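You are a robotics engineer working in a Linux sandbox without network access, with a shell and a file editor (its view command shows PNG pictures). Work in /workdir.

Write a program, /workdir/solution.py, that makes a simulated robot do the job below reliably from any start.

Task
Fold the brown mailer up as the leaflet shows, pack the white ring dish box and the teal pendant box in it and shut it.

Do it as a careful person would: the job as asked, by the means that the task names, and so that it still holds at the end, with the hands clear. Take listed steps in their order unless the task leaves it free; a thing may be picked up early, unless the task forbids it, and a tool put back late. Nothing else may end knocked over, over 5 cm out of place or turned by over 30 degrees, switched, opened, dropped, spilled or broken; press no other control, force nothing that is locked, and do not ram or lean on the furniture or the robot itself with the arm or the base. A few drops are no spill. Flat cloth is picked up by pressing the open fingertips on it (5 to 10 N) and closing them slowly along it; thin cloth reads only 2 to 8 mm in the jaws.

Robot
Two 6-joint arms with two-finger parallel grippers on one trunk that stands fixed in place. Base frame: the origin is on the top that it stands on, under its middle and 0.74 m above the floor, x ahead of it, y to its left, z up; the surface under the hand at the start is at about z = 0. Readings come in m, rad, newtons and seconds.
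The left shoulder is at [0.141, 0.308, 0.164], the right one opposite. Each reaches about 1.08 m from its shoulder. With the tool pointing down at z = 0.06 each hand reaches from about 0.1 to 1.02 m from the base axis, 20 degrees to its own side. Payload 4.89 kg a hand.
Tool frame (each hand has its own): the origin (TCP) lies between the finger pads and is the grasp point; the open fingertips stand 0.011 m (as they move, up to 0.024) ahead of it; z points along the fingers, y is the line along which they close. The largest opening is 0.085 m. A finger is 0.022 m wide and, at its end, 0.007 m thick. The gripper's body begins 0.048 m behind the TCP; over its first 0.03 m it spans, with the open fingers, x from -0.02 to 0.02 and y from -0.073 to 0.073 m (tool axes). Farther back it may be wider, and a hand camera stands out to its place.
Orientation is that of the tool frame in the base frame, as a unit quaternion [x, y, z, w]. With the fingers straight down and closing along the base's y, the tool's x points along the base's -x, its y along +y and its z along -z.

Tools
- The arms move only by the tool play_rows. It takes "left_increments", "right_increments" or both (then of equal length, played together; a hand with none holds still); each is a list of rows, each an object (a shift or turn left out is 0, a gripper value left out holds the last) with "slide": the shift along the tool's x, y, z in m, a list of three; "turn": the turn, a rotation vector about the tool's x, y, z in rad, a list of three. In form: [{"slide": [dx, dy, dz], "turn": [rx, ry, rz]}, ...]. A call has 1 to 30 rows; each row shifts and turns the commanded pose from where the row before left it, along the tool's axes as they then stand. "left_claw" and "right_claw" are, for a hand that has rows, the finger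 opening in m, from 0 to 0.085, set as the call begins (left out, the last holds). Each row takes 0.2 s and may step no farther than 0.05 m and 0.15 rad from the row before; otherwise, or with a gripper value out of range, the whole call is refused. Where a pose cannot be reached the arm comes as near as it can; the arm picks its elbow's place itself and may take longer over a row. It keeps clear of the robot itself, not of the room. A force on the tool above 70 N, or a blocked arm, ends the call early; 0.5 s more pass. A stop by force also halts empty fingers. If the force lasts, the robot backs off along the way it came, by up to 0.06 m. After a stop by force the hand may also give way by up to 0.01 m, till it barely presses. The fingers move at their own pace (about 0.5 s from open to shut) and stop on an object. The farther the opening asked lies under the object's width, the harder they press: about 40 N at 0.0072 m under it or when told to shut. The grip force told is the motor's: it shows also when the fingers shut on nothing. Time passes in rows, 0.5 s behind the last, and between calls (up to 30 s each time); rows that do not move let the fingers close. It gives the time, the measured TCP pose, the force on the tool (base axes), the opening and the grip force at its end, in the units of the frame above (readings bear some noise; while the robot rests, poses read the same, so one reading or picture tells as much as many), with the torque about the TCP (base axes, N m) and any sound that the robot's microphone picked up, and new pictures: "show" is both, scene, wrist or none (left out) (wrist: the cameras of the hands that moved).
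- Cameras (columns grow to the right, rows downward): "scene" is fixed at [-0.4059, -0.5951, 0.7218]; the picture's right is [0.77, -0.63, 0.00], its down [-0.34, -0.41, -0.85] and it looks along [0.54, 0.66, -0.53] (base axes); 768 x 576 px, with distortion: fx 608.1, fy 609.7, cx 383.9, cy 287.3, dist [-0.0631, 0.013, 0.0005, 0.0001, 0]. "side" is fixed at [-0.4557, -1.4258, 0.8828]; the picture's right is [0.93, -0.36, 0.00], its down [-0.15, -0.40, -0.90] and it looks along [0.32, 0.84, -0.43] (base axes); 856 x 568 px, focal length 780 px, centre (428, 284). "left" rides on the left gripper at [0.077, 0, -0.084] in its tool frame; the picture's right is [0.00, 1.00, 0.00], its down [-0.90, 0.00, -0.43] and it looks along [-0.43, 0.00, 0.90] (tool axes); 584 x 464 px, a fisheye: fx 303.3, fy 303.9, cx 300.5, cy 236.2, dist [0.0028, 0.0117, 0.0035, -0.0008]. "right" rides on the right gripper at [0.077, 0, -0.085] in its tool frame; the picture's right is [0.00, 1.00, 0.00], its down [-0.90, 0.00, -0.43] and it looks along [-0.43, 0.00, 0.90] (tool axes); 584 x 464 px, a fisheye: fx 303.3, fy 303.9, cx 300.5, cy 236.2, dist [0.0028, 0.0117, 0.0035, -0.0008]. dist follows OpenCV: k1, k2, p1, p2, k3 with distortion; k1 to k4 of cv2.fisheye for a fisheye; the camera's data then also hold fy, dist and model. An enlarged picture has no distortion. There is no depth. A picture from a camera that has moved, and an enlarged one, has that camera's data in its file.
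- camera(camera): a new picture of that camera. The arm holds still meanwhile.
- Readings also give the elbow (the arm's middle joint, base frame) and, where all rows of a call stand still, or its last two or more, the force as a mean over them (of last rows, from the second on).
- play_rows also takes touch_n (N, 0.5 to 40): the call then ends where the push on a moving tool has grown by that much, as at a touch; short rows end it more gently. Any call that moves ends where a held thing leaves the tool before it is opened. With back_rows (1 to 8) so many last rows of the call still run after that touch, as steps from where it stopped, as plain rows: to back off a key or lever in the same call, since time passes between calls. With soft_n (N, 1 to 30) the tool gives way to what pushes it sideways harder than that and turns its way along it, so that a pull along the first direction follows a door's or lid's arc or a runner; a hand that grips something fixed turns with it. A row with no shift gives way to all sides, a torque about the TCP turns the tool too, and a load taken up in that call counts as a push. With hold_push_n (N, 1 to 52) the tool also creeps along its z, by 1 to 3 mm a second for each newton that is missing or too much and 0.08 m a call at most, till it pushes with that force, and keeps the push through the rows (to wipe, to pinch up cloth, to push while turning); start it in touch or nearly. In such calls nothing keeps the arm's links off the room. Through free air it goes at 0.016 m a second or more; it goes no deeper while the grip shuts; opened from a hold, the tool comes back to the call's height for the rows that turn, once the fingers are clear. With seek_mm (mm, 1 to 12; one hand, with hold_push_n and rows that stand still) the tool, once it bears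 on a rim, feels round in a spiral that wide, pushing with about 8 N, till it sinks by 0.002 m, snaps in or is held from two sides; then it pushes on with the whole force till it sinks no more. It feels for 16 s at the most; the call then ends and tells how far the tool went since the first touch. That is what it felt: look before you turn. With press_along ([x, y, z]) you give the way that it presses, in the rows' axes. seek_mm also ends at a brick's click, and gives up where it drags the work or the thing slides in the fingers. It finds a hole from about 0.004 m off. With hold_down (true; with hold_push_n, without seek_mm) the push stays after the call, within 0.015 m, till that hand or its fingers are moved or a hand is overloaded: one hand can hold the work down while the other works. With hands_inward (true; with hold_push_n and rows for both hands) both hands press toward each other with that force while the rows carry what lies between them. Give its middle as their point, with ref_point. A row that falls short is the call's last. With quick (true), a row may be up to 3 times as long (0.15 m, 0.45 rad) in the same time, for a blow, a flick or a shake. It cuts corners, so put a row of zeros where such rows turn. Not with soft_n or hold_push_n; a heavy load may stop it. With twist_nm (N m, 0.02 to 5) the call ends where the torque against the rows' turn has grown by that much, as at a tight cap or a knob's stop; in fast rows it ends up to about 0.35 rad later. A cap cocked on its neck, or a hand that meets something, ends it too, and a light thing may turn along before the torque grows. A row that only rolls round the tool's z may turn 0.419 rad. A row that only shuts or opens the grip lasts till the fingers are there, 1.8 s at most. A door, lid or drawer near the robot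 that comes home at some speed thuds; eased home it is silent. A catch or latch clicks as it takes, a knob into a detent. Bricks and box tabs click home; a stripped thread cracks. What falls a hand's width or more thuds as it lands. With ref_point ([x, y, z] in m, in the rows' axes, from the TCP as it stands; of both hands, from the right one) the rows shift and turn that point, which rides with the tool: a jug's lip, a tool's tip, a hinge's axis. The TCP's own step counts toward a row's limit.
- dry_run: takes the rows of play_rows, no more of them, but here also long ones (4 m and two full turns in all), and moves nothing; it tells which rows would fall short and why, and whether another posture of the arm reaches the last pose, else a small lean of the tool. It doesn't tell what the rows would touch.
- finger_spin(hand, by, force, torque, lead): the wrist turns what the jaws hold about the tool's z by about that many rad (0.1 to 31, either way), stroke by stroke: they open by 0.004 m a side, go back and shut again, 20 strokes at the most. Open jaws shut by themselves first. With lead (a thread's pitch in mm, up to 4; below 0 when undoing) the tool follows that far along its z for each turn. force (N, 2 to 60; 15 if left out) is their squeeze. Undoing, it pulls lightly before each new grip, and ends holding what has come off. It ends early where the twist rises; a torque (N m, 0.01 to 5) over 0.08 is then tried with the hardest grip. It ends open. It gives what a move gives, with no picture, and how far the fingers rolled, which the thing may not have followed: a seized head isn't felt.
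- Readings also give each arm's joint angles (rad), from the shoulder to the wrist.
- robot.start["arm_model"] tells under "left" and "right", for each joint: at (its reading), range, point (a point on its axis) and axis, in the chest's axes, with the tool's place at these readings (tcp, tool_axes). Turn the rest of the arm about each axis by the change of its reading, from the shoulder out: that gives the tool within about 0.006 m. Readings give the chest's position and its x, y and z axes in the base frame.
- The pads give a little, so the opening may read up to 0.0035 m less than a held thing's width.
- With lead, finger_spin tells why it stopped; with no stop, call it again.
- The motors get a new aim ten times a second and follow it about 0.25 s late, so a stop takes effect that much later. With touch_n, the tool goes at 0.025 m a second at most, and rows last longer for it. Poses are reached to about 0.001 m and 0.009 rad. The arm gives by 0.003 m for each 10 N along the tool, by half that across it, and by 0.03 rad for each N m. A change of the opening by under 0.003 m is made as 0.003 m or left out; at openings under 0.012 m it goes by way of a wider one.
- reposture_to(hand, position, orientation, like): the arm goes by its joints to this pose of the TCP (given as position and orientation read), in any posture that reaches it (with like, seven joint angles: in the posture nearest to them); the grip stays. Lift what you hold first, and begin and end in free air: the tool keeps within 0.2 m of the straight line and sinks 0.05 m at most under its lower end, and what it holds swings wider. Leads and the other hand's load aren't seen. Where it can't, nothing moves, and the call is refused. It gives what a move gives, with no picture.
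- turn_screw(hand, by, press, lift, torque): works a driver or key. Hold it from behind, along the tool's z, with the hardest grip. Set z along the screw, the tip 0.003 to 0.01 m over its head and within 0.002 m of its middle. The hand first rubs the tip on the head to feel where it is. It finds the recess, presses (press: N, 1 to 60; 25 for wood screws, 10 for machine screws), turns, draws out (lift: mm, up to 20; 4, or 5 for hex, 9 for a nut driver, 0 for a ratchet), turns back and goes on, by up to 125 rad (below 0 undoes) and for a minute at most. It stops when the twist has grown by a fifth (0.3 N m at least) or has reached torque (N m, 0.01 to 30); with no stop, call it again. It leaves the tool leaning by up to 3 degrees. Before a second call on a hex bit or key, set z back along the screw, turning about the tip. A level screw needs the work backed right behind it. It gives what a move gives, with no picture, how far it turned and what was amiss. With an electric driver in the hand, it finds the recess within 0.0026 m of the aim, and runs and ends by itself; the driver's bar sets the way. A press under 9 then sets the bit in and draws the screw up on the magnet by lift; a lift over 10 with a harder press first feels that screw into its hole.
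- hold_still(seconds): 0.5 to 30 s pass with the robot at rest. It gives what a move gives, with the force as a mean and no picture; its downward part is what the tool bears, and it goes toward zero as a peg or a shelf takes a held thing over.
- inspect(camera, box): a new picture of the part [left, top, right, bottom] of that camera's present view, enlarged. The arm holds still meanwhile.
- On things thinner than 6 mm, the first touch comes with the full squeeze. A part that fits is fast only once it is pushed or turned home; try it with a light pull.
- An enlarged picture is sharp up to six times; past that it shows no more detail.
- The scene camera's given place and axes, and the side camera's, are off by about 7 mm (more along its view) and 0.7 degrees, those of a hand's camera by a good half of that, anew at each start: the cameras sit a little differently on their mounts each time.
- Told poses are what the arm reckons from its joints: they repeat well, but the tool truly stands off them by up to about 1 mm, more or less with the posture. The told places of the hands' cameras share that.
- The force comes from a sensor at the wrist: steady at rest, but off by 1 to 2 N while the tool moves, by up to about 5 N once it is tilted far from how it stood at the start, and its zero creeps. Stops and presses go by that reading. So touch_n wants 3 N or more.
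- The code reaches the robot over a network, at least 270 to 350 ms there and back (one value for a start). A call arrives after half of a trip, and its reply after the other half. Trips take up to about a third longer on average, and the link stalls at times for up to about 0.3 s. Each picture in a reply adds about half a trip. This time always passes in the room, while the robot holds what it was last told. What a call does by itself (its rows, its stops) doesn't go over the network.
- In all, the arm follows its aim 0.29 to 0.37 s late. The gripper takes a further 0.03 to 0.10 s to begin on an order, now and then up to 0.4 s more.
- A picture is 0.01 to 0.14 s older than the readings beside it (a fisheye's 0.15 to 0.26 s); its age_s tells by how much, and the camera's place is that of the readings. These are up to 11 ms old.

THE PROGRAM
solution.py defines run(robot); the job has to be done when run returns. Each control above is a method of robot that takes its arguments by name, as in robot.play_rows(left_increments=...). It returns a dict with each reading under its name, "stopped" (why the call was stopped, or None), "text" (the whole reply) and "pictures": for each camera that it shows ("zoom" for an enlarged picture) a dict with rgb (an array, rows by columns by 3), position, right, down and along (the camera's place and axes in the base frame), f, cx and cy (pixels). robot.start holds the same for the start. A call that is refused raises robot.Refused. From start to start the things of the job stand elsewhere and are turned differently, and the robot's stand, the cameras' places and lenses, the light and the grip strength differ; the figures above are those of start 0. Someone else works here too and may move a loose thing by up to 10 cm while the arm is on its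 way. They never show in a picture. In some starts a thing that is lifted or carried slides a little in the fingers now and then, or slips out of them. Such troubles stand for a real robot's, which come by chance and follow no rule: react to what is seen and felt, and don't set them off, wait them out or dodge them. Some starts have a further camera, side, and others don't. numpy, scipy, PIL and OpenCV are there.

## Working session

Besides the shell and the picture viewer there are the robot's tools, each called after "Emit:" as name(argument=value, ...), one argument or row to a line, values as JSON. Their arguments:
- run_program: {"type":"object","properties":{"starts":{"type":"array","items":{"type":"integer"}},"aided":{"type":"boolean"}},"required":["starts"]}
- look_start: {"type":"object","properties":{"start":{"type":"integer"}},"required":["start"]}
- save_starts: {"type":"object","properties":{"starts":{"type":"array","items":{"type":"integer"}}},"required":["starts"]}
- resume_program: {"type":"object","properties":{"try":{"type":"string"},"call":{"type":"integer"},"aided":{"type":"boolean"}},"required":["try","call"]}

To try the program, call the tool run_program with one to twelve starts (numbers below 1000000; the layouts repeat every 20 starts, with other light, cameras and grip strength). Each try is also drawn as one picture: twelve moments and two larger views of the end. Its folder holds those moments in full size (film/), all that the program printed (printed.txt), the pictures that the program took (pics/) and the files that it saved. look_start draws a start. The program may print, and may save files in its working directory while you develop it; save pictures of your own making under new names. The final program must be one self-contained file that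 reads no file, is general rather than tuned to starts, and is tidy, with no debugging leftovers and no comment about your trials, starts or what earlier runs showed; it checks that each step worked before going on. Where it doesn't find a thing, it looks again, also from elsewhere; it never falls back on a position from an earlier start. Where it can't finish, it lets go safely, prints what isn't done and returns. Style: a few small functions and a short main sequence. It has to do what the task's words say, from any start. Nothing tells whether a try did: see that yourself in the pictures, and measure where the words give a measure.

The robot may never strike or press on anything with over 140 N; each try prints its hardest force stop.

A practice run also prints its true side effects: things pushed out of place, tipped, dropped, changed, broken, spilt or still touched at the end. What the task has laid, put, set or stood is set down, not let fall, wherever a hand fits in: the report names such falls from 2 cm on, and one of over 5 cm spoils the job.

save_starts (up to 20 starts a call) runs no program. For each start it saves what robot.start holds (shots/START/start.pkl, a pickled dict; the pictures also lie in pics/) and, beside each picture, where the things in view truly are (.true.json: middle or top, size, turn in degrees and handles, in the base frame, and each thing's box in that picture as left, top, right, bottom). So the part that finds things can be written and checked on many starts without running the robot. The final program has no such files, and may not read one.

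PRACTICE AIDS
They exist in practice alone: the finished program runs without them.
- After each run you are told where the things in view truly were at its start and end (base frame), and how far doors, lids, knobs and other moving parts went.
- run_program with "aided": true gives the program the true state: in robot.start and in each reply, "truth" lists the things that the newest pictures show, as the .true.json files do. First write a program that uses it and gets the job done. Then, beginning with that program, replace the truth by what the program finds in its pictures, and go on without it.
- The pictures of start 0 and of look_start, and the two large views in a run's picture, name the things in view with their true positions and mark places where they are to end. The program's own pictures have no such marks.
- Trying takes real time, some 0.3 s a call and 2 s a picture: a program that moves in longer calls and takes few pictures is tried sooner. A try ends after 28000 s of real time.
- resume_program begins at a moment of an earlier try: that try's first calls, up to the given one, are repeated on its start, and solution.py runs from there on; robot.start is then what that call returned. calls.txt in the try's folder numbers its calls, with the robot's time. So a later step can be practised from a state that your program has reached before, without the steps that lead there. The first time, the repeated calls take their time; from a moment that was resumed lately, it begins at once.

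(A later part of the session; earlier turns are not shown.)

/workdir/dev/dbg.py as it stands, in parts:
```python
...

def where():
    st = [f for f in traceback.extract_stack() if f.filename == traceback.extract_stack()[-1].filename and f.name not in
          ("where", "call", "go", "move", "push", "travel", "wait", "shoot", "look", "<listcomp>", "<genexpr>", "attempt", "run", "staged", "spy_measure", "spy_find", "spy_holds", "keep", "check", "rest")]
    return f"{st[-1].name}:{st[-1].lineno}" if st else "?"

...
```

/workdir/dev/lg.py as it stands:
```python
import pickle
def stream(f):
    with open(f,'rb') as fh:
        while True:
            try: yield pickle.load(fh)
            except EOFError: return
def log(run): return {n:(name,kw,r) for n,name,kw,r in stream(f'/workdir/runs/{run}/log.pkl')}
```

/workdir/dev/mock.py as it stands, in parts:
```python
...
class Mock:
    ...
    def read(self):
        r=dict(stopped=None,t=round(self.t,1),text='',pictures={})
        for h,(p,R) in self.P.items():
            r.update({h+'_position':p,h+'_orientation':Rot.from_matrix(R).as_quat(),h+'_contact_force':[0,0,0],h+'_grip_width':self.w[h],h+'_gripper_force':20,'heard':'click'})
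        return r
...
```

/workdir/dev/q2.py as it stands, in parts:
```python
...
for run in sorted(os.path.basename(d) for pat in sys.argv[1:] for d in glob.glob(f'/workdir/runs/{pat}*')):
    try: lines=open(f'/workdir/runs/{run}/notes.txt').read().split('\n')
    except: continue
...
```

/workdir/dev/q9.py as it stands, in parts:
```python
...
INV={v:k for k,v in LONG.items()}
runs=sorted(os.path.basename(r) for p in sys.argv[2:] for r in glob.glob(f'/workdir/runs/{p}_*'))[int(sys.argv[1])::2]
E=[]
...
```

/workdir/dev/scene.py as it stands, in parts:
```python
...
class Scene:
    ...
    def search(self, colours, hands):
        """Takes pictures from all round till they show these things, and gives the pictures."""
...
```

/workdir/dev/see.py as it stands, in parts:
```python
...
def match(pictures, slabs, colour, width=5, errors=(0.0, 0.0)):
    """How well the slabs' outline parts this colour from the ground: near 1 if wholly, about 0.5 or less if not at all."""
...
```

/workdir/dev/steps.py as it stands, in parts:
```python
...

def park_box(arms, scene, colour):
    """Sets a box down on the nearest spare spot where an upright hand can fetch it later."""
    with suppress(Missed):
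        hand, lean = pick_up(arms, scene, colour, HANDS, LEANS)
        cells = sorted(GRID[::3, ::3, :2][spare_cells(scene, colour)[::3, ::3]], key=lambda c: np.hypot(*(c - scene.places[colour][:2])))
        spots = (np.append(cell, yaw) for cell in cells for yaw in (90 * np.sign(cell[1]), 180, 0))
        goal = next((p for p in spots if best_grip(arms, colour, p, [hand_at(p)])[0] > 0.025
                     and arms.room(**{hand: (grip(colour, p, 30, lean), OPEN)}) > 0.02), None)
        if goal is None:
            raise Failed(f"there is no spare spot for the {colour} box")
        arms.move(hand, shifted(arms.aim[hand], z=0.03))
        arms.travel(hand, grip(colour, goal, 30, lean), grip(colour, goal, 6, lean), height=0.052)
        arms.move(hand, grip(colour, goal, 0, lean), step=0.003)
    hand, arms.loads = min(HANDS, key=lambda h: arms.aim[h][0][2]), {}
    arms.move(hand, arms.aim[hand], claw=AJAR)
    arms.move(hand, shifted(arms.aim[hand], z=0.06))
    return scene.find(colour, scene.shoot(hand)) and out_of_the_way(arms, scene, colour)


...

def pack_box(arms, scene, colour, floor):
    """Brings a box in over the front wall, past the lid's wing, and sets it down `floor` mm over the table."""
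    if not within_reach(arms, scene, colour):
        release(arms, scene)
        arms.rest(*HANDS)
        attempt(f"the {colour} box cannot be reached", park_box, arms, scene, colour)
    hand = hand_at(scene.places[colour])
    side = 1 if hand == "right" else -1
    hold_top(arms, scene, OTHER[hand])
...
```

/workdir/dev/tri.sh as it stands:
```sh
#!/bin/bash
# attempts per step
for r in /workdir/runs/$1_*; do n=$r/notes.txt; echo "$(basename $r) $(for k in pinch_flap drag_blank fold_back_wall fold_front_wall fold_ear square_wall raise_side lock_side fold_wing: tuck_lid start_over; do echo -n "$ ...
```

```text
truly, at the end (base frame, m): brown mailer middle [0.223, -0.005, 0.002], turned -88.0 degrees; white ring dish box middle [0.219, -0.005, 0.013], turned -89.0 degrees; brown mailer inside top [0.227, -0.005, 0.003], turned -88.0 degrees; teal pendant box middle [0.224, -0.006, 0.032], turned 2.0 degrees; brown mailer left wall top middle [0.22, 0.08, 0.064], turned to 88.1 degrees (shut 90.0, open 0.0); brown mailer right wall top middle [0.226, -0.09, 0.064], turned to 89.4 degrees (shut 90.0, open 0.0); brown mailer lid middle [0.223, -0.005, 0.061], turned to 91.5 degrees (shut 90.0, open 0.0); brown mailer left lid wing middle [0.222, 0.067, 0.039], turned to 100.9 degrees (shut 90.0, open 0.0); brown mailer left inner wall middle [0.22, 0.076, 0.033], turned to 91.3 degrees (shut 90.0, open 0.0); brown mailer left outer wall middle [0.22, 0.083, 0.033], turned to 89.6 degrees (shut 90.0, open 0.0); brown mailer left front ear middle [0.19, 0.079, 0.031], turned to 89.5 degrees (shut 90.0, open 0.0); brown mailer left back ear middle [0.249, 0.081, 0.031], turned to 89.5 degrees (shut 90.0, open 0.0); brown mailer right lid wing middle [0.227, -0.078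, 0.039], turned to 101.0 degrees (shut 90.0, open 0.0); brown mailer right back ear middle [0.255, -0.089, 0.031], turned to 89.5 degrees (shut 90.0, open 0.0); brown mailer right outer wall middle [0.226, -0.094, 0.033], turned to 89.6 degrees (shut 90.0, open 0.0); brown mailer right inner wall middle [0.226, -0.087, 0.033], turned to 89.9 degrees (shut 90.0, open 0.0)
truly, parts that move: brown mailer tuck flap turns from 90 (shut) to 0 (open) degrees: -0 at the start, -9.4 to 107.1 on the way, 88.1 at the end; brown mailer left lid wing turns from 90 (shut) to 0 (open) degrees: 0 at the start, 0 to 172 on the way, 100.9 at the end; brown mailer lid turns from 90 (shut) to 0 (open) degrees: -0 at the start, -9 to 91.5 on the way, 91.5 at the end; brown mailer right lid wing turns from 90 (shut) to 0 (open) degrees: 0 at the start, 0 to 172 on the way, 101 at the end; brown mailer right inner wall turns from 90 (shut) to 0 (open) degrees: 0 at the start, 0 to 109.8 on the way, 89.9 at the end; brown mailer right back ear turns from 90 (shut) to 0 (open) degrees: 0 at the start, -14.4 to 160.7 on the way, 89.5 at the end; brown mailer left back ear turns from 90 (shut) to 0 (open) degrees: 0 at the start, -14.4 to 154.5 on the way, 89.5 at the end; brown mailer right wall top turns from 90 (shut) to 0 (open) degrees: 0 at the start, 0 to 99.1 on the way, 89.4 at the end

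start 105: the program ran to its end; ended at 788 s after 304 calls; force stops 0; side effects: none; picture: runs/051_start105/film.png
truly, at the start (base frame, m): brown mailer middle [0.113, 0.191, 0.002], turned -111.0 degrees; white ring dish box middle [0.218, -0.168, 0.01], turned -153.0 degrees; brown mailer inside top [0.117, 0.19, 0.003], turned -111.0 degrees; teal pendant box middle [0.179, -0.281, 0.009], turned -60.0 degrees; mailer leaflet middle [0.508, 0.22, 0.133], turned -99.0 degrees; brown mailer left lid wing middle [0.304, 0.225, 0.002], turned to 0.0 degrees (shut 90.0, open 0.0); brown mailer tuck flap middle [0.341, 0.104, 0.002], turned to -0.0 degrees (shut 90.0, open 0.0); brown mailer left back ear middle [0.229, 0.263, 0.002], turned to 0.0 degrees (shut 90.0, open 0.0)
truly, at the end (base frame, m): brown mailer middle [0.222, -0.003, 0.002], turned -89.0 degrees; white ring dish box middle [0.22, -0.005, 0.013], turned 91.0 degrees; brown mailer inside top [0.226, -0.003, 0.003], turned -89.0 degrees; teal pendant box middle [0.222, -0.004, 0.032], turned 91.0 degrees; brown mailer left wall top middle [0.221, 0.082, 0.064], turned to 88.8 degrees (shut 90.0, open 0.0); brown mailer right wall top middle [0.224, -0.088, 0.064], turned to 87.4 degrees (shut 90.0, open 0.0); brown mailer lid middle [0.223, -0.003, 0.061], turned to 91.5 degrees (shut 90.0, open 0.0); brown mailer left lid wing middle [0.222, 0.069, 0.039], turned to 101.1 degrees (shut 90.0, open 0.0); brown mailer left inner wall middle [0.221, 0.078, 0.033], turned to 90.5 degrees (shut 90.0, open 0.0); brown mailer left outer wall middle [0.221, 0.085, 0.033], turned to 89.6 degrees (shut 90.0, open 0.0); brown mailer left front ear middle [0.191, 0.081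, 0.031], turned to 89.5 degrees (shut 90.0, open 0.0); brown mailer left back ear middle [0.25, 0.082, 0.031], turned to 89.5 degrees (shut 90.0, open 0.0); brown mailer right lid wing middle [0.225, -0.076, 0.039], turned to 100.8 degrees (shut 90.0, open 0.0); brown mailer right back ear middle [0.253, -0.088, 0.031], turned to 89.5 degrees (shut 90.0, open 0.0); brown mailer right outer wall middle [0.224, -0.092, 0.033], turned to 89.6 degrees (shut 90.0, open 0.0); brown mailer right inner wall middle [0.224, -0.085, 0.033], turned to 92.0 degrees (shut 90.0, open 0.0)
truly, parts that move: brown mailer left lid wing turns from 90 (shut) to 0 (open) degrees: 0 at the start, 0 to 172 on the way, 101.1 at the end; brown mailer tuck flap turns from 90 (shut) to 0 (open) degrees: -0 at the start, -9.5 to 106.3 on the way, 88.1 at the end; brown mailer left back ear turns from 90 (shut) to 0 (open) degrees: 0 at the start, -17.1 to 154.2 on the way, 89.5 at the end; brown mailer lid turns from 90 (shut) to 0 (open) degrees: -0 at the start, -8.4 to 91.5 on the way, 91.5 at the end; brown mailer back wall turns from 90 (shut) to 0 (open) degrees: -0 at the start, -0.1 to 143.8 on the way, 91 at the end; brown mailer right lid wing turns from 90 (shut) to 0 (open) degrees: 0 at the start, 0 to 172 on the way, 100.8 at the end; brown mailer right back ear turns from 90 (shut) to 0 (open) degrees: 0 at the start, -17.1 to 157.8 on the way, 89.5 at the end; brown mailer left outer wall turns from 90 (shut) to 0 (open) degrees: -0 at the start, -15.7 to 90.4 on the way, 89.6 at the end

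start 108: the program ran to its end; ended at 711 s after 285 calls; force stops 0; side effects: none; picture: runs/051_start108/film.png
truly, at the start (base frame, m): brown mailer middle [0.242, -0.167, 0.002], turned 91.0 degrees; white ring dish box middle [0.1, 0.116, 0.01], turned 164.0 degrees; brown mailer inside top [0.238, -0.167, 0.003], turned 91.0 degrees; teal pendant box middle [0.237, 0.143, 0.009], turned -63.0 degrees; brown mailer left front ear middle [0.325, -0.274, 0.002], turned to -0.0 degrees (shut 90.0, open 0.0); brown mailer right front ear middle [0.323, -0.058, 0.002], turned to -0.0 degrees (shut 90.0, open 0.0); brown mailer left inner wall middle [0.244, -0.354, 0.002], turned to 0.0 degrees (shut 90.0, open 0.0); brown mailer left wall top middle [0.243, -0.321, 0.002], turned to 0.0 degrees (shut 90.0, open 0.0); brown mailer front wall middle [0.325, -0.166, 0.002], turned to 0.0 degrees (shut 90.0, open 0.0); brown mailer left outer wall middle [0.243, -0.286, 0.002], turned to -0.0 degrees (shut 90.0, open 0.0)
truly, at the end (base frame, m): brown mailer middle [0.224, 0.003, 0.002], turned -92.0 degrees; white ring dish box middle [0.221, 0.004, 0.013], turned 88.0 degrees; brown mailer inside top [0.228, 0.003, 0.003], turned -92.0 degrees; teal pendant box middle [0.224, 0.003, 0.032], turned -92.0 degrees; brown mailer right wall top middle [0.22, -0.082, 0.064], turned to 89.8 degrees (shut 90.0, open 0.0); brown mailer left wall top middle [0.227, 0.088, 0.063], turned to 91.3 degrees (shut 90.0, open 0.0); brown mailer lid middle [0.224, 0.003, 0.061], turned to 91.5 degrees (shut 90.0, open 0.0); brown mailer right lid wing middle [0.222, -0.07, 0.039], turned to 100.9 degrees (shut 90.0, open 0.0); brown mailer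 right inner wall middle [0.22, -0.078, 0.033], turned to 89.6 degrees (shut 90.0, open 0.0); brown mailer right outer wall middle [0.22, -0.086, 0.033], turned to 89.6 degrees (shut 90.0, open 0.0); brown mailer right front ear middle [0.19, -0.081, 0.031], turned to 89.5 degrees (shut 90.0, open 0.0); brown mailer right back ear middle [0.249, -0.083, 0.031], turned to 89.5 degrees (shut 90.0, open 0.0); brown mailer left lid wing middle [0.228, 0.075, 0.039], turned to 100.9 degrees (shut 90.0, open 0.0); brown mailer left back ear middle [0.256, 0.087, 0.031], turned to 89.5 degrees (shut 90.0, open 0.0); brown mailer left outer wall middle [0.227, 0.091, 0.033], turned to 89.6 degrees (shut 90.0, open 0.0); brown mailer left inner wall middle [0.227, 0.084, 0.033], turned to 88.0 degrees (shut 90.0, open 0.0)
truly, parts that move: brown mailer left front ear turns from 90 (shut) to 0 (open) degrees: -0 at the start, -10.1 to 152.4 on the way, 89.5 at the end; brown mailer right front ear turns from 90 (shut) to 0 (open) degrees: -0 at the start, -10.1 to 152 on the way, 89.5 at the end; brown mailer left inner wall turns from 90 (shut) to 0 (open) degrees: 0 at the start, 0 to 109.6 on the way, 88 at the end; brown mailer left wall top turns from 90 (shut) to 0 (open) degrees: 0 at the start, 0 to 99.3 on the way, 91.3 at the end; brown mailer front wall turns from 90 (shut) to 0 (open) degrees: 0 at the start, -0.1 to 141.3 on the way, 89.3 at the end; brown mailer left outer wall turns from 90 (shut) to 0 (open) degrees: -0 at the start, -0 to 90.4 on the way, 89.6 at the end; brown mailer right inner wall turns from 90 (shut) to 0 (open) degrees: 0 at the start, 0 to 110.3 on the way, 89.6 at the end; brown mailer right wall top turns from 90 (shut) to 0 (open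) degrees: 0 at the start, 0 to 95.1 on the way, 89.8 at the end

start 111: the program ran to its end; ended at 749 s after 293 calls; force stops 0; side effects: none; picture: runs/051_start111/film.png
truly, at the start (base frame, m): brown mailer middle [0.062, 0.203, 0.002], turned -81.0 degrees; white ring dish box middle [0.254, -0.11, 0.01], turned -175.0 degrees; brown mailer inside top [0.066, 0.204, 0.003], turned -81.0 degrees; teal pendant box middle [0.198, -0.328, 0.009], turned 79.0 degrees; mailer leaflet middle [0.496, 0.142, 0.133], turned -75.0 degrees
truly, at the end (base frame, m): brown mailer middle [0.223, -0.004, 0.002], turned -87.0 degrees; white ring dish box middle [0.219, -0.004, 0.013], turned -88.0 degrees; brown mailer inside top [0.227, -0.004, 0.003], turned -87.0 degrees; teal pendant box middle [0.221, -0.006, 0.032], turned 2.0 degrees; brown mailer left wall top middle [0.219, 0.081, 0.064], turned to 89.5 degrees (shut 90.0, open 0.0); brown mailer right wall top middle [0.227, -0.089, 0.064], turned to 89.9 degrees (shut 90.0, open 0.0); brown mailer lid middle [0.224, -0.004, 0.061], turned to 91.5 degrees (shut 90.0, open 0.0); brown mailer left lid wing middle [0.221, 0.069, 0.039], turned to 101.1 degrees (shut 90.0, open 0.0); brown mailer left inner wall middle [0.219, 0.077, 0.033], turned to 89.8 degrees (shut 90.0, open 0.0); brown mailer left outer wall middle [0.219, 0.084, 0.033], turned to 89.6 degrees (shut 90.0, open 0.0); brown mailer left front ear middle [0.189, 0.08, 0.031], turned to 89.4 degrees (shut 90.0, open 0.0); brown mailer right lid wing middle [0.228, -0.077, 0.039], turned to 100.7 degrees (shut 90.0, open 0.0); brown mailer right back ear middle [0.256, -0.088, 0.031], turned to 89.5 degrees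 (shut 90.0, open 0.0); brown mailer right outer wall middle [0.227, -0.093, 0.033], turned to 89.6 degrees (shut 90.0, open 0.0); brown mailer right inner wall middle [0.227, -0.085, 0.033], turned to 89.5 degrees (shut 90.0, open 0.0); brown mailer right front ear middle [0.197, -0.09, 0.031], turned to 89.5 degrees (shut 90.0, open 0.0)
truly, parts that move: brown mailer right lid wing turns from 90 (shut) to 0 (open) degrees: 0 at the start, 0 to 172 on the way, 100.7 at the end; brown mailer tuck flap turns from 90 (shut) to 0 (open) degrees: -0 at the start, -9.8 to 106.3 on the way, 88.1 at the end; brown mailer lid turns from 90 (shut) to 0 (open) degrees: -0 at the start, -7.8 to 91.5 on the way, 91.5 at the end; brown mailer right back ear turns from 90 (shut) to 0 (open) degrees: 0 at the start, -16.1 to 155.6 on the way, 89.5 at the end; brown mailer back wall turns from 90 (shut) to 0 (open) degrees: -0 at the start, -0 to 143.4 on the way, 91 at the end; brown mailer left lid wing turns from 90 (shut) to 0 (open) degrees: 0 at the start, 0 to 172 on the way, 101.1 at the end; brown mailer right outer wall turns from 90 (shut) to 0 (open) degrees: -0 at the start, -0.1 to 90.4 on the way, 89.6 at the end; brown mailer right wall top turns from 90 (shut) to 0 (open) degrees: 0 at the start, 0 to 99.5 on the way, 89.9 at the end

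start 113: the program ran to its end; ended at 740 s after 283 calls; force stops 0; side effects: none; picture: runs/051_start113/film.png
truly, at the start (base frame, m): brown mailer middle [0.174, -0.248, 0.002], turned 63.0 degrees; white ring dish box middle [0.001, 0.235, 0.01], turned -6.0 degrees; brown mailer inside top [0.171, -0.246, 0.003], turned 63.0 degrees; teal pendant box middle [0.287, 0.221, 0.009], turned 100.0 degrees; brown mailer front wall middle [0.248, -0.286, 0.002], turned to 0.0 degrees (shut 90.0, open 0.0); brown mailer right front ear middle [0.297, -0.189, 0.002], turned to -0.0 degrees (shut 90.0, open 0.0)
truly, at the end (base frame, m): brown mailer middle [0.224, 0.002, 0.002], turned -91.0 degrees; white ring dish box middle [0.222, 0.002, 0.013], turned -91.0 degrees; brown mailer inside top [0.228, 0.002, 0.003], turned -91.0 degrees; teal pendant box middle [0.224, 0.001, 0.032], turned -91.0 degrees; brown mailer right wall top middle [0.223, -0.084, 0.064], turned to 88.8 degrees (shut 90.0, open 0.0); brown mailer left wall top middle [0.226, 0.087, 0.064], turned to 90.7 degrees (shut 90.0, open 0.0); brown mailer lid middle [0.225, 0.002, 0.061], turned to 91.5 degrees (shut 90.0, open 0.0); brown mailer right lid wing middle [0.224, -0.071, 0.039], turned to 100.9 degrees (shut 90.0, open 0.0); brown mailer right inner wall middle [0.223, -0.08, 0.033], turned to 90.5 degrees (shut 90.0, open 0.0); brown mailer right outer wall middle [0.223, -0.087, 0.033], turned to 89.6 degrees (shut 90.0, open 0.0); brown mailer right front ear middle [0.193, -0.083, 0.031], turned to 89.5 degrees (shut 90.0, open 0.0); brown mailer right back ear middle [0.252, -0.084, 0.031], turned to 89.5 degrees (shut 90.0, open 0.0); brown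 mailer left lid wing middle [0.227, 0.074, 0.039], turned to 101.0 degrees (shut 90.0, open 0.0); brown mailer left back ear middle [0.255, 0.086, 0.031], turned to 89.5 degrees (shut 90.0, open 0.0); brown mailer left outer wall middle [0.226, 0.09, 0.033], turned to 89.6 degrees (shut 90.0, open 0.0); brown mailer left inner wall middle [0.226, 0.083, 0.033], turned to 88.7 degrees (shut 90.0, open 0.0)
truly, parts that move: brown mailer front wall turns from 90 (shut) to 0 (open) degrees: 0 at the start, 0 to 140.4 on the way, 89.3 at the end; brown mailer right front ear turns from 90 (shut) to 0 (open) degrees: -0 at the start, -8.5 to 153.2 on the way, 89.5 at the end; brown mailer right inner wall turns from 90 (shut) to 0 (open) degrees: 0 at the start, 0 to 110.5 on the way, 90.5 at the end; brown mailer right wall top turns from 90 (shut) to 0 (open) degrees: 0 at the start, 0 to 92.8 on the way, 88.8 at the end; brown mailer right lid wing turns from 90 (shut) to 0 (open) degrees: 0 at the start, 0 to 172 on the way, 100.9 at the end; brown mailer right back ear turns from 90 (shut) to 0 (open) degrees: 0 at the start, -12.8 to 153.6 on the way, 89.5 at the end; brown mailer right outer wall turns from 90 (shut) to 0 (open) degrees: -0 at the start, -16.8 to 90.4 on the way, 89.6 at the end; brown mailer back wall turns from 90 (shut) to 0 (open) degrees: -0 at the start, -0.1 to 142.3 on the way, 91 at the end

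start 114: the program ran to its end; ended at 820 s after 303 calls; force stops 0; side effects: none; picture: runs/051_start114/film.png
truly, at the start (base frame, m): brown mailer middle [0.047, 0.175, 0.002], turned -95.0 degrees; white ring dish box middle [0.083, -0.263, 0.01], turned -2.0 degrees; brown mailer inside top [0.051, 0.174, 0.003], turned -95.0 degrees; teal pendant box middle [0.161, -0.094, 0.009], turned -26.0 degrees; mailer leaflet middle [0.416, 0.256, 0.133], turned -75.0 degrees
truly, at the end (base frame, m): brown mailer middle [0.224, -0.004, 0.002], turned -88.0 degrees; white ring dish box middle [0.22, -0.004, 0.013], turned 91.0 degrees; brown mailer inside top [0.228, -0.004, 0.003], turned -88.0 degrees; teal pendant box middle [0.223, -0.003, 0.032], turned 2.0 degrees; brown mailer left wall top middle [0.221, 0.081, 0.064], turned to 89.0 degrees (shut 90.0, open 0.0); brown mailer right wall top middle [0.227, -0.089, 0.063], turned to 92.3 degrees (shut 90.0, open 0.0); brown mailer lid middle [0.225, -0.004, 0.061], turned to 91.5 degrees (shut 90.0, open 0.0); brown mailer left lid wing middle [0.223, 0.068, 0.039], turned to 101.2 degrees (shut 90.0, open 0.0); brown mailer left inner wall middle [0.222, 0.077, 0.033], turned to 90.3 degrees (shut 90.0, open 0.0); brown mailer left outer wall middle [0.221, 0.084, 0.033], turned to 89.6 degrees (shut 90.0, open 0.0); brown mailer left front ear middle [0.192, 0.08, 0.031], turned to 89.5 degrees (shut 90.0, open 0.0); brown mailer left back ear middle [0.25, 0.082, 0.031], turned to 89.5 degrees (shut 90.0, open 0.0); brown mailer right lid wing middle [0.228, -0.077, 0.039], turned to 101.2 degrees (shut 90.0, open 0.0); brown mailer right back ear middle [0.256, -0.088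, 0.031], turned to 89.5 degrees (shut 90.0, open 0.0); brown mailer right outer wall middle [0.227, -0.093, 0.033], turned to 89.6 degrees (shut 90.0, open 0.0); brown mailer right inner wall middle [0.227, -0.085, 0.033], turned to 87.0 degrees (shut 90.0, open 0.0)
truly, parts that move: brown mailer tuck flap turns from 90 (shut) to 0 (open) degrees: -0 at the start, -10 to 105.9 on the way, 88.1 at the end; brown mailer lid turns from 90 (shut) to 0 (open) degrees: -0 at the start, -8.3 to 91.5 on the way, 91.5 at the end; brown mailer right lid wing turns from 90 (shut) to 0 (open) degrees: 0 at the start, 0 to 172 on the way, 101.2 at the end; brown mailer left lid wing turns from 90 (shut) to 0 (open) degrees: 0 at the start, -1 to 172 on the way, 101.2 at the end; brown mailer back wall turns from 90 (shut) to 0 (open) degrees: -0 at the start, -0.1 to 143.9 on the way, 91 at the end; brown mailer right back ear turns from 90 (shut) to 0 (open) degrees: 0 at the start, -17.5 to 158.1 on the way, 89.5 at the end; brown mailer left back ear turns from 90 (shut) to 0 (open) degrees: 0 at the start, -17.5 to 151.7 on the way, 89.5 at the end; brown mailer right outer wall turns from 90 (shut) to 0 (open) degrees: -0 at the start, -0 to 90.4 on the way, 89.6 at the end

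start 115: the program ran to its end; ended at 690 s after 267 calls; force stops 0; side effects: none; picture: runs/051_start115/film.png
truly, at the start (base frame, m): brown mailer middle [0.099, -0.203, 0.002], turned -121.0 degrees; white ring dish box middle [0.153, -0.697, 0.01], turned -24.0 degrees; brown mailer inside top [0.102, -0.205, 0.003], turned -121.0 degrees; teal pendant box middle [0.295, -0.612, 0.009], turned -174.0 degrees; mailer leaflet middle [0.454, -0.239, 0.133], turned -86.0 degrees
truly, at the end (base frame, m): brown mailer middle [0.222, -0.001, 0.002], turned -89.0 degrees; white ring dish box middle [0.219, -0.001, 0.013], turned 91.0 degrees; brown mailer inside top [0.226, -0.001, 0.003], turned -89.0 degrees; teal pendant box middle [0.221, -0.001, 0.032], turned 1.0 degrees; brown mailer left wall top middle [0.221, 0.085, 0.063], turned to 92.3 degrees (shut 90.0, open 0.0); brown mailer right wall top middle [0.223, -0.086, 0.063], turned to 91.2 degrees (shut 90.0, open 0.0); brown mailer lid middle [0.222, -0.001, 0.061], turned to 91.5 degrees (shut 90.0, open 0.0); brown mailer left lid wing middle [0.223, 0.072, 0.039], turned to 101.1 degrees (shut 90.0, open 0.0); brown mailer left outer wall middle [0.221, 0.088, 0.033], turned to 89.6 degrees (shut 90.0, open 0.0); brown mailer left inner wall middle [0.221, 0.081, 0.033], turned to 87.0 degrees (shut 90.0, open 0.0); brown mailer left front ear middle [0.191, 0.084, 0.031], turned to 89.5 degrees (shut 90.0, open 0.0); brown mailer left back ear middle [0.25, 0.085, 0.031], turned to 89.5 degrees (shut 90.0, open 0.0); brown mailer right lid wing middle [0.224, -0.074, 0.039], turned to 100.0 degrees (shut 90.0, open 0.0); brown mailer right back ear middle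 [0.252, -0.085, 0.031], turned to 89.5 degrees (shut 90.0, open 0.0); brown mailer right outer wall middle [0.223, -0.089, 0.033], turned to 89.6 degrees (shut 90.0, open 0.0); brown mailer right inner wall middle [0.223, -0.082, 0.033], turned to 88.1 degrees (shut 90.0, open 0.0)
truly, parts that move: brown mailer left inner wall turns from 90 (shut) to 0 (open) degrees: 0 at the start, 0 to 109.2 on the way, 87 at the end; brown mailer left wall top turns from 90 (shut) to 0 (open) degrees: 0 at the start, 0 to 99.3 on the way, 92.3 at the end; brown mailer left front ear turns from 90 (shut) to 0 (open) degrees: -0 at the start, -9.4 to 157.7 on the way, 89.5 at the end; brown mailer left outer wall turns from 90 (shut) to 0 (open) degrees: -0 at the start, -0 to 90.4 on the way, 89.6 at the end; brown mailer left lid wing turns from 90 (shut) to 0 (open) degrees: 0 at the start, 0 to 172 on the way, 101.1 at the end; brown mailer left back ear turns from 90 (shut) to 0 (open) degrees: 0 at the start, -17.1 to 159.8 on the way, 89.5 at the end; brown mailer lid turns from 90 (shut) to 0 (open) degrees: -0 at the start, -8 to 91.5 on the way, 91.5 at the end; brown mailer back wall turns from 90 (shut) to 0 (open) degrees: -0 at the start, -0 to 143.8 on the way, 91 at the end

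start 117: the program ran to its end; ended at 741 s after 289 calls; force stops 0; side effects: none; picture: runs/051_start117/film.png
truly, at the start (base frame, m): brown mailer middle [0.243, -0.191, 0.002], turned 87.0 degrees; white ring dish box middle [0.139, 0.108, 0.01], turned -53.0 degrees; brown mailer inside top [0.239, -0.191, 0.003], turned 87.0 degrees; teal pendant box middle [0.067, 0.216, 0.009], turned 106.0 degrees; brown mailer right front ear middle [0.33, -0.087, 0.002], turned to -0.0 degrees (shut 90.0, open 0.0); brown mailer left front ear middle [0.32, -0.302, 0.002], turned to -0.0 degrees (shut 90.0, open 0.0); brown mailer left inner wall middle [0.234, -0.378, 0.002], turned to 0.0 degrees (shut 90.0, open 0.0); brown mailer left wall top middle [0.236, -0.345, 0.002], turned to 0.0 degrees (shut 90.0, open 0.0); brown mailer left outer wall middle [0.237, -0.31, 0.002], turned to -0.0 degrees (shut 90.0, open 0.0); brown mailer right inner wall middle [0.251, -0.003, 0.002], turned to 0.0 degrees (shut 90.0, open 0.0); brown mailer front wall middle [0.326, -0.195, 0.002], turned to 0.0 degrees (shut 90.0, open 0.0); brown mailer right wall top middle [0.25, -0.037, 0.002], turned to 0.0 degrees (shut 90.0, open 0.0); brown mailer right outer wall middle [0.248, -0.071, 0.002], turned to -0.0 degrees (shut 90.0, open 0.0); brown mailer left back ear middle [0.156, -0.295, 0.002], turned to 0.0 degrees (shut 90.0, open 0.0)
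truly, at the end (base frame, m): brown mailer middle [0.229, 0.001, 0.002], turned -89.0 degrees; white ring dish box middle [0.225, 0.002, 0.013], turned -89.0 degrees; brown mailer inside top [0.233, 0.001, 0.003], turned -89.0 degrees; teal pendant box middle [0.226, 0.003, 0.032], turned -179.0 degrees; brown mailer right wall top middle [0.23, -0.084, 0.063], turned to 91.7 degrees (shut 90.0, open 0.0); brown mailer left wall top middle [0.227, 0.086, 0.064], turned to 88.4 degrees (shut 90.0, open 0.0); brown mailer lid middle [0.229, 0.001, 0.061], turned to 91.5 degrees (shut 90.0, open 0.0); brown mailer right lid wing middle [0.231, -0.074, 0.039], turned to 94.1 degrees (shut 90.0, open 0.0); brown mailer right outer wall middle [0.23, -0.088, 0.033], turned to 89.6 degrees (shut 90.0, open 0.0); brown mailer right inner wall middle [0.23, -0.08, 0.033], turned to 87.6 degrees (shut 90.0, open 0.0); brown mailer right front ear middle [0.2, -0.085, 0.031], turned to 89.5 degrees (shut 90.0, open 0.0); brown mailer right back ear middle [0.259, -0.084, 0.031], turned to 89.5 degrees (shut 90.0, open 0.0); brown mailer left lid wing middle [0.229, 0.074, 0.039], turned to 100.7 degrees (shut 90.0, open 0.0); brown mailer left back ear middle [0.256, 0.086, 0.031], turned to 89.5 degrees (shut 90.0, open 0.0); brown mailer left outer wall middle [0.227, 0.089, 0.033], turned to 89.6 degrees (shut 90.0, open 0.0); brown mailer left inner wall middle [0.227, 0.082, 0.033], turned to 91.0 degrees (shut 90.0, open 0.0)
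truly, parts that move: brown mailer right front ear turns from 90 (shut) to 0 (open) degrees: -0 at the start, -12.6 to 156.2 on the way, 89.5 at the end; brown mailer left front ear turns from 90 (shut) to 0 (open) degrees: -0 at the start, -8.2 to 155.2 on the way, 89.5 at the end; brown mailer left inner wall turns from 90 (shut) to 0 (open) degrees: 0 at the start, 0 to 109.7 on the way, 91 at the end; brown mailer left wall top turns from 90 (shut) to 0 (open) degrees: 0 at the start, 0 to 99.3 on the way, 88.4 at the end; brown mailer left outer wall turns from 90 (shut) to 0 (open) degrees: -0 at the start, -0 to 90.4 on the way, 89.6 at the end; brown mailer right inner wall turns from 90 (shut) to 0 (open) degrees: 0 at the start, 0 to 110.5 on the way, 87.6 at the end; brown mailer front wall turns from 90 (shut) to 0 (open) degrees: 0 at the start, 0 to 140.3 on the way, 89.3 at the end; brown mailer right wall top turns from 90 (shut) to 0 (open) degrees: 0 at the start, 0 to 94.4 on the way, 91.7 at the end

start 106: the program ran to its end; ended at 728 s after 281 calls; force stops 0; side effects: none; picture: runs/051_start106/film.png
truly, at the start (base frame, m): brown mailer middle [0.042, 0.173, 0.002], turned -101.0 degrees; white ring dish box middle [0.327, -0.124, 0.01], turned 128.0 degrees; brown mailer inside top [0.046, 0.173, 0.003], turned -101.0 degrees; teal pendant box middle [0.064, -0.136, 0.009], turned 58.0 degrees; mailer leaflet middle [0.484, 0.227, 0.133], turned -96.0 degrees; brown mailer tuck flap middle [0.281, 0.125, 0.002], turned to -0.0 degrees (shut 90.0, open 0.0); brown mailer lid middle [0.204, 0.141, 0.002], turned to -0.0 degrees (shut 90.0, open 0.0); brown mailer right lid wing middle [0.185, 0.043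, 0.002], turned to 0.0 degrees (shut 90.0, open 0.0); brown mailer left lid wing middle [0.224, 0.239, 0.002], turned to 0.0 degrees (shut 90.0, open 0.0)
truly, at the end (base frame, m): brown mailer middle [0.223, -0.004, 0.002], turned -88.0 degrees; white ring dish box middle [0.221, -0.003, 0.013], turned -89.0 degrees; brown mailer inside top [0.227, -0.003, 0.003], turned -88.0 degrees; teal pendant box middle [0.224, -0.003, 0.032], turned 2.0 degrees; brown mailer left wall top middle [0.22, 0.082, 0.064], turned to 90.7 degrees (shut 90.0, open 0.0); brown mailer right wall top middle [0.226, -0.089, 0.063], turned to 92.3 degrees (shut 90.0, open 0.0); brown mailer lid middle [0.223, -0.004, 0.061], turned to 91.5 degrees (shut 90.0, open 0.0); brown mailer left lid wing middle [0.221, 0.069, 0.039], turned to 100.5 degrees (shut 90.0, open 0.0); brown mailer left outer wall middle [0.22, 0.085, 0.033], turned to 89.6 degrees (shut 90.0, open 0.0); brown mailer left inner wall middle [0.22, 0.078, 0.033], turned to 88.7 degrees (shut 90.0, open 0.0); brown mailer left front ear middle [0.19, 0.08, 0.031], turned to 89.4 degrees (shut 90.0, open 0.0); brown mailer left back ear middle [0.249, 0.083, 0.031], turned to 89.5 degrees (shut 90.0, open 0.0); brown mailer right lid wing middle [0.227, -0.076, 0.039], turned to 101.0 degrees (shut 90.0, open 0.0); brown mailer right back ear middle [0.254, -0.088, 0.031], turned to 89.5 degrees (shut 90.0, open 0.0); brown mailer right outer wall middle [0.226, -0.092, 0.033], turned to 89.6 degrees (shut 90.0, open 0.0); brown mailer right inner wall middle [0.225, -0.085, 0.033], turned to 87.0 degrees (shut 90.0, open 0.0)
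truly, parts that move: brown mailer tuck flap turns from 90 (shut) to 0 (open) degrees: -0 at the start, -8.1 to 106.4 on the way, 88.1 at the end; brown mailer lid turns from 90 (shut) to 0 (open) degrees: -0 at the start, -9.3 to 91.5 on the way, 91.5 at the end; brown mailer right lid wing turns from 90 (shut) to 0 (open) degrees: 0 at the start, 0 to 172 on the way, 101 at the end; brown mailer left lid wing turns from 90 (shut) to 0 (open) degrees: 0 at the start, 0 to 172 on the way, 100.5 at the end; brown mailer back wall turns from 90 (shut) to 0 (open) degrees: -0 at the start, -0.1 to 143.1 on the way, 91 at the end; brown mailer left back ear turns from 90 (shut) to 0 (open) degrees: 0 at the start, -14.4 to 152.3 on the way, 89.5 at the end; brown mailer right back ear turns from 90 (shut) to 0 (open) degrees: 0 at the start, -14.4 to 158.7 on the way, 89.5 at the end; brown mailer right outer wall turns from 90 (shut) to 0 (open) degrees: -0 at the start, -0.1 to 90.4 on the way, 89.6 at the end
```

```bash
cd /workdir; dev/tri.sh 051 | sed 's/fold_//g'; cd dev; cat > q10.py <<'EOF'
import sys,glob,os,re
from lg import *
import numpy as np
exec(open('dbg.py').read().split('def where')[0])
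for run in sorted(os.path.basename(r) for p in sys.argv[1:] for r in glob.glob(f'/workdir/runs/{p}_*')):
    N={int(m[1]):m[2] for m in re.finditer(r'^#(\d+) (\w+)',open(f'/workdir/runs/{run}/notes.txt').read(),re.M)}
    ev=[]
    for n,(name,kw,r) in log(run).items():
        if r.get('heard'): ev.append(f"{n}{N.get(n,'cam')[:5]}:{r['heard'].replace('click','c').replace(', ','')}")
        if r['stopped'] and N.get(n) in('pack_box','park_box','pick_up'): ev.append(f"{n}{N[n]}:STOP {r['stopped'][16:60]}")
    t=open(f'/workdir/runs/{run}/notes.txt').read()
    print(run[-8:],*ev,'finds',t.count('FIND pick_up'),'parks',t.count('FIND park_box'))
EOF
python q10.py 049 050 051
```

```text
051_start101 pinch_flap=3 drag_blank=2 back_wall=1 front_wall=1 ear=4 square_wall=2 raise_side=2 lock_side=2 wing:=2 tuck_lid=1 start_over=0  holds=2 false=0 stops=0 reach=0 
051_start103 pinch_flap=2 drag_blank=1 back_wall=1 front_wall=1 ear=4 square_wall=2 raise_side=3 lock_side=2 wing:=2 tuck_lid=1 start_over=0  holds=2 false=0 stops=0 reach=0 
051_start105 pinch_flap=3 drag_blank=2 back_wall=1 front_wall=1 ear=4 square_wall=2 raise_side=2 lock_side=2 wing:=2 tuck_lid=1 start_over=0  holds=2 false=0 stops=0 reach=0 
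051_start106 pinch_flap=2 drag_blank=1 back_wall=1 front_wall=1 ear=4 square_wall=2 raise_side=2 lock_side=2 wing:=2 tuck_lid=1 start_over=0  holds=2 false=0 stops=0 reach=0 
051_start108 pinch_flap=2 drag_blank=1 back_wall=1 front_wall=1 ear=4 square_wall=2 raise_side=2 lock_side=2 wing:=2 tuck_lid=1 start_over=0  holds=2 false=0 stops=0 reach=0 
051_start111 pinch_flap=2 drag_blank=1 back_wall=1 front_wall=1 ear=4 square_wall=2 raise_side=3 lock_side=2 wing:=2 tuck_lid=1 start_over=0  holds=2 false=0 stops=0 reach=0 
051_start113 pinch_flap=2 drag_blank=1 back_wall=1 front_wall=1 ear=4 square_wall=2 raise_side=2 lock_side=2 wing:=2 tuck_lid=1 start_over=0  holds=2 false=0 stops=0 reach=0 
051_start114 pinch_flap=3 drag_blank=2 back_wall=1 front_wall=1 ear=4 square_wall=2 raise_side=2 lock_side=2 wing:=2 tuck_lid=1 start_over=0  holds=2 false=0 stops=0 reach=0 
051_start115 pinch_flap=2 drag_blank=1 back_wall=1 front_wall=1 ear=4 square_wall=2 raise_side=3 lock_side=2 wing:=2 tuck_lid=1 start_over=0  holds=2 false=0 stops=0 reach=0 
051_start117 pinch_flap=2 drag_blank=1 back_wall=1 front_wall=1 ear=4 square_wall=2 raise_side=2 lock_side=2 wing:=2 tuck_lid=1 start_over=0  holds=2 false=0 stops=0 reach=0 
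051_start120 pinch_flap=2 drag_blank=1 back_wall=1 front_wall=1 ear=4 square_wall=2 raise_side=3 lock_side=2 wing:=2 tuck_lid=1 start_over=0  holds=2 false=0 stops=0 reach=0 
051_start124 pinch_flap=3 drag_blank=2 back_wall=1 front_wall=1 ear=4 square_wall=2 raise_side=2 lock_side=2 wing:=2 tuck_lid=1 start_over=0  holds=2 false=0 stops=1 reach=0 
_start80 finds 2 parks 2
_start81 173seat_:cc 213seat_:cc finds 4 parks 2
_start85 172seat_:cc 220seat_:cc finds 4 parks 2
_start86 156seat_:cc 202seat_:cc finds 4 parks 2
_start88 160seat_:cc 206seat_:cc finds 4 parks 2
_start90 165seat_:cc 211seat_:cc finds 6 parks 2
_start93 160seat_:cc 199seat_:cc finds 4 parks 2
_start96 157seat_:cc 197seat_:cc finds 4 parks 2
_start98 177seat_:cc 223seat_:cc finds 6 parks 2
_start99 170seat_:cc 216seat_:cc finds 4 parks 2
start100 160seat_:cc 195seat_:cc finds 2 parks 2
start102 147seat_:cc 188seat_:cc finds 3 parks 1
start104 179seat_:cc 224seat_:cc finds 2 parks 2
start107 158seat_:cc 198seat_:cc finds 4 parks 2
start109 178seat_:cc 226seat_:cc finds 4 parks 2
start110 162seat_:cc 208seat_:cc finds 6 parks 2
start112 163seat_:cc 210seat_:cc finds 4 parks 2
start116 159seat_:cc 207seat_:cc finds 6 parks 2
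start118 183seat_:cc 230seat_:cc finds 4 parks 2
start119 176seat_:cc 222seat_:cc finds 4 parks 2
start101 32park_box:STOP 6 (right hand): the held thing left the tool 190seat_:cc 229seat_:cc finds 7 parks 3
start103 160seat_:cc 206seat_:cc finds 4 parks 2
start105 176seat_:cc 217seat_:cc finds 4 parks 2
start106 159seat_:cc 198seat_:cc finds 4 parks 2
start108 165seat_:cc 204seat_:cc finds 6 parks 2
start111 161seat_:cc 206seat_:cc finds 4 parks 2
start113 160seat_:cc 196seat_:cc finds 4 parks 2
start114 182seat_:cc 221seat_:cc finds 4 parks 2
start115 136seat_:cc 182seat_:cc finds 2 parks 0
start117 165seat_:cc 204seat_:cc finds 6 parks 2
start120 167seat_:cc 212seat_:cc finds 6 parks 2
start124 178seat_:cc 220seat_:cc finds 4 parks 2
```

```bash
cd /workdir; grep -E "(park_box|pack_box|pick_up).*left the tool" runs/0[3-5]*/notes.txt | cut -c1-230; sed -n '/^#2[6-9] /,/^#40 /p' runs/051_start101/notes.txt | cut -c1-170 | head -24; ls -d runs/04* runs/05* | wc -l
```

```text
runs/044_start38/notes.txt:#282 pack_box:1195 t=726.9 l[0,2,3]w85.7 R[0,0,-1]w46.0 M=(0.218,-0.001,0.002,-90.0,0) white=(0.297,-0.265,0.01,-20.0,0) stopped:stopped in row 13 (right hand): the held thing left the tool; the commande
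runs/044_start38/notes.txt:#296 pack_box:1194 t=751.5 l[1,2,2]w85.7 R[0,0,-1]w46.4 M=(0.218,-0.001,0.002,-90.0,0) white=(0.297,-0.264,0.01,-20.0,0) stopped:stopped in row 1 (right hand): the held thing left the tool; the commanded
runs/044_start38/notes.txt:#329 pack_box:1198 t=811.9 l[0,3,3]w86.1 R[0,-1,0]w52.1 L=-4.5 M=(0.224,-0.004,0.003,-87.0,2) teal=(0.223,-0.004,0.035,2.0,0) white=(0.222,-0.002,0.015,92.0,2) stopped:stopped in row 1 (left hand): the h
runs/044_start39/notes.txt:#245 pack_box:1203 t=624.4 l[0,1,6]w86.0 R[0,0,1]w56.8 L=-4.1 M=(0.226,-0.006,0.002,-85.0,1) teal=(0.223,-0.005,0.033,3.0,1) white=(0.222,-0.003,0.014,-86.0,1) stopped:stopped in row 2 (left hand): the h
runs/045_start40/notes.txt:#32 park_box:815 t=76.4 l[0,0,0]w85.1 R[0,0,0]w46.4 white=(0.273,-0.139,0.01,24.0,0) stopped:stopped in row 6 (right hand): the held thing left the tool; the commanded pose is now the measured one
runs/045_start40/notes.txt:#43 park_box:815 t=93.1 l[0,0,0]w85.1 R[0,0,0]w46.0 white=(0.273,-0.139,0.01,25.0,0) stopped:stopped in row 1 (right hand): the held thing left the tool; the commanded pose is now the measured one
runs/045_start52/notes.txt:#32 park_box:815 t=77.6 l[0,0,0]w85.3 R[0,0,-1]w46.0 white=(0.301,-0.154,0.01,145.0,0) stopped:stopped in row 7 (right hand): the held thing left the tool; the commanded pose is now the measured one
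runs/045_start55/notes.txt:#260 pack_box:1251 t=667.8 l[0,3,4]w85.5 R[-1,0,0]w44.1 teal=(0.384,-0.514,0.009,98.0,180) stopped:stopped in row 11 (right hand): the held thing left the tool; the commanded pose is now the measured one
runs/051_start101/notes.txt:#32 park_box:829 t=77.5 l[0,-1,0]w85.3 R[0,0,0]w46.4 white=(0.323,-0.244,0.01,19.0,0) stopped:stopped in row 16 (right hand): the held thing left the tool; the commanded pose is now the measured one
#26 pick_up:777 t=65.9 l[0,0,0]w85.3 R[0,1,0]w72.1 
   FIND pick_up:778 white True [  0.222  -0.137 107.25 ] (0.221, -0.137, 0.01, -73.0, 0)
#28 pick_up:783 t=69.6 l[0,-1,0]w85.3 R[0,1,0]w72.1 
   match white 0.98
#30 pick_up:786 t=72.2 l[0,0,0]w85.3 R[0,0,0]w54.0 white=(0.223,-0.136,0.01,-72.0,0)
#31 park_box:828 t=73.5 l[1,0,0]w85.3 R[-1,0,-2]w54.0 white=(0.223,-0.137,0.04,-72.0,0)
#32 park_box:829 t=77.5 l[0,-1,0]w85.3 R[0,0,0]w46.4 white=(0.323,-0.244,0.01,19.0,0) stopped:stopped in row 16 (right hand): the held thing left the tool; the commanded 
#33 park_box:829 t=79.5 L[0,0,0]w85.3 R[-1,0,-1]w46.4 
#34 park_box:832 t=80.8 l[0,0,0]w85.3 R[0,0,0]w72.4 
#35 park_box:833 t=82.2 l[0,0,0]w85.3 R[0,0,0]w72.4 
   FIND park_box:834 white True [ 0.322 -0.243 19.115] (0.323, -0.244, 0.01, 19.0, 0)
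#37 pick_up:775 t=85.5 L[0,0,0]w85.3 r[0,0,0]w72.4 
#38 pick_up:777 t=87.1 l[0,0,0]w85.3 R[0,0,0]w72.4 
   FIND pick_up:778 white True [ 0.323 -0.243 19.103] (0.323, -0.244, 0.01, 19.0, 0)
#40 pick_up:783 t=90.7 l[0,0,0]w85.3 R[0,1,0]w72.4 
81
```

```bash
cd /workdir/dev; cat > q11.py <<'EOF'
import sys,glob,os,re
import numpy as np
for run in sorted(os.path.basename(r) for p in sys.argv[1:] for r in glob.glob(f'/workdir/runs/{p}_*')):
    last={}; ev=[]
    for l in open(f'/workdir/runs/{run}/notes.txt'):
        m=re.match(r'#(\d+) (\w+)(:\d+)?',l)
        if not m: continue
        for k,v in re.findall(r'(M|white|teal)=(\([^)]*\))',l):
            v=np.array(eval(v)[:2])
            carrying=re.search(r'w(5[0-9]|4[3-7])\.',l)
            if k in last and np.hypot(*(v-last[k]))>0.012 and (k=='M' and m[2] not in('drag','drag_blank','raise_lid','tow') or k!='M' and not carrying):
                ev.append(f"#{m[1]} {m[2]} {k} {1000*np.hypot(*(v-last[k])):.0f}mm")
            last[k]=v
    if ev: print(run,*ev,sep=' | ')
EOF
python q11.py 044 045 046 049 050 051
```

```text
044_start20 | #51 pinch_flap M 155mm
044_start27 | #41 pick_up teal 29mm | #44 park_box teal 17mm
044_start35 | #224 fold_ear M 49mm
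045_start52 | #113 let_go M 14mm
046_start68 | #26 pick_up white 30mm | #27 cam white 45mm | #28 pick_up white 24mm
046_start69 | #224 roll_side M 22mm | #226 roll_side M 20mm
046_start72 | #217 roll_side M 21mm | #219 roll_side M 19mm | #222 let_go M 13mm
049_start80 | #99 let_go M 19mm
049_start90 | #26 pick_up white 59mm | #27 cam white 25mm
049_start98 | #26 pick_up white 61mm | #27 cam white 34mm
050_start110 | #267 pick_up teal 26mm
050_start116 | #244 cam white 46mm | #245 pick_up white 20mm
051_start101 | #265 pick_up white 48mm | #266 cam white 14mm
051_start108 | #38 pick_up teal 30mm | #39 cam teal 47mm | #40 pick_up teal 18mm
051_start117 | #27 cam white 51mm
051_start120 | #40 pick_up teal 38mm | #41 cam teal 24mm
```

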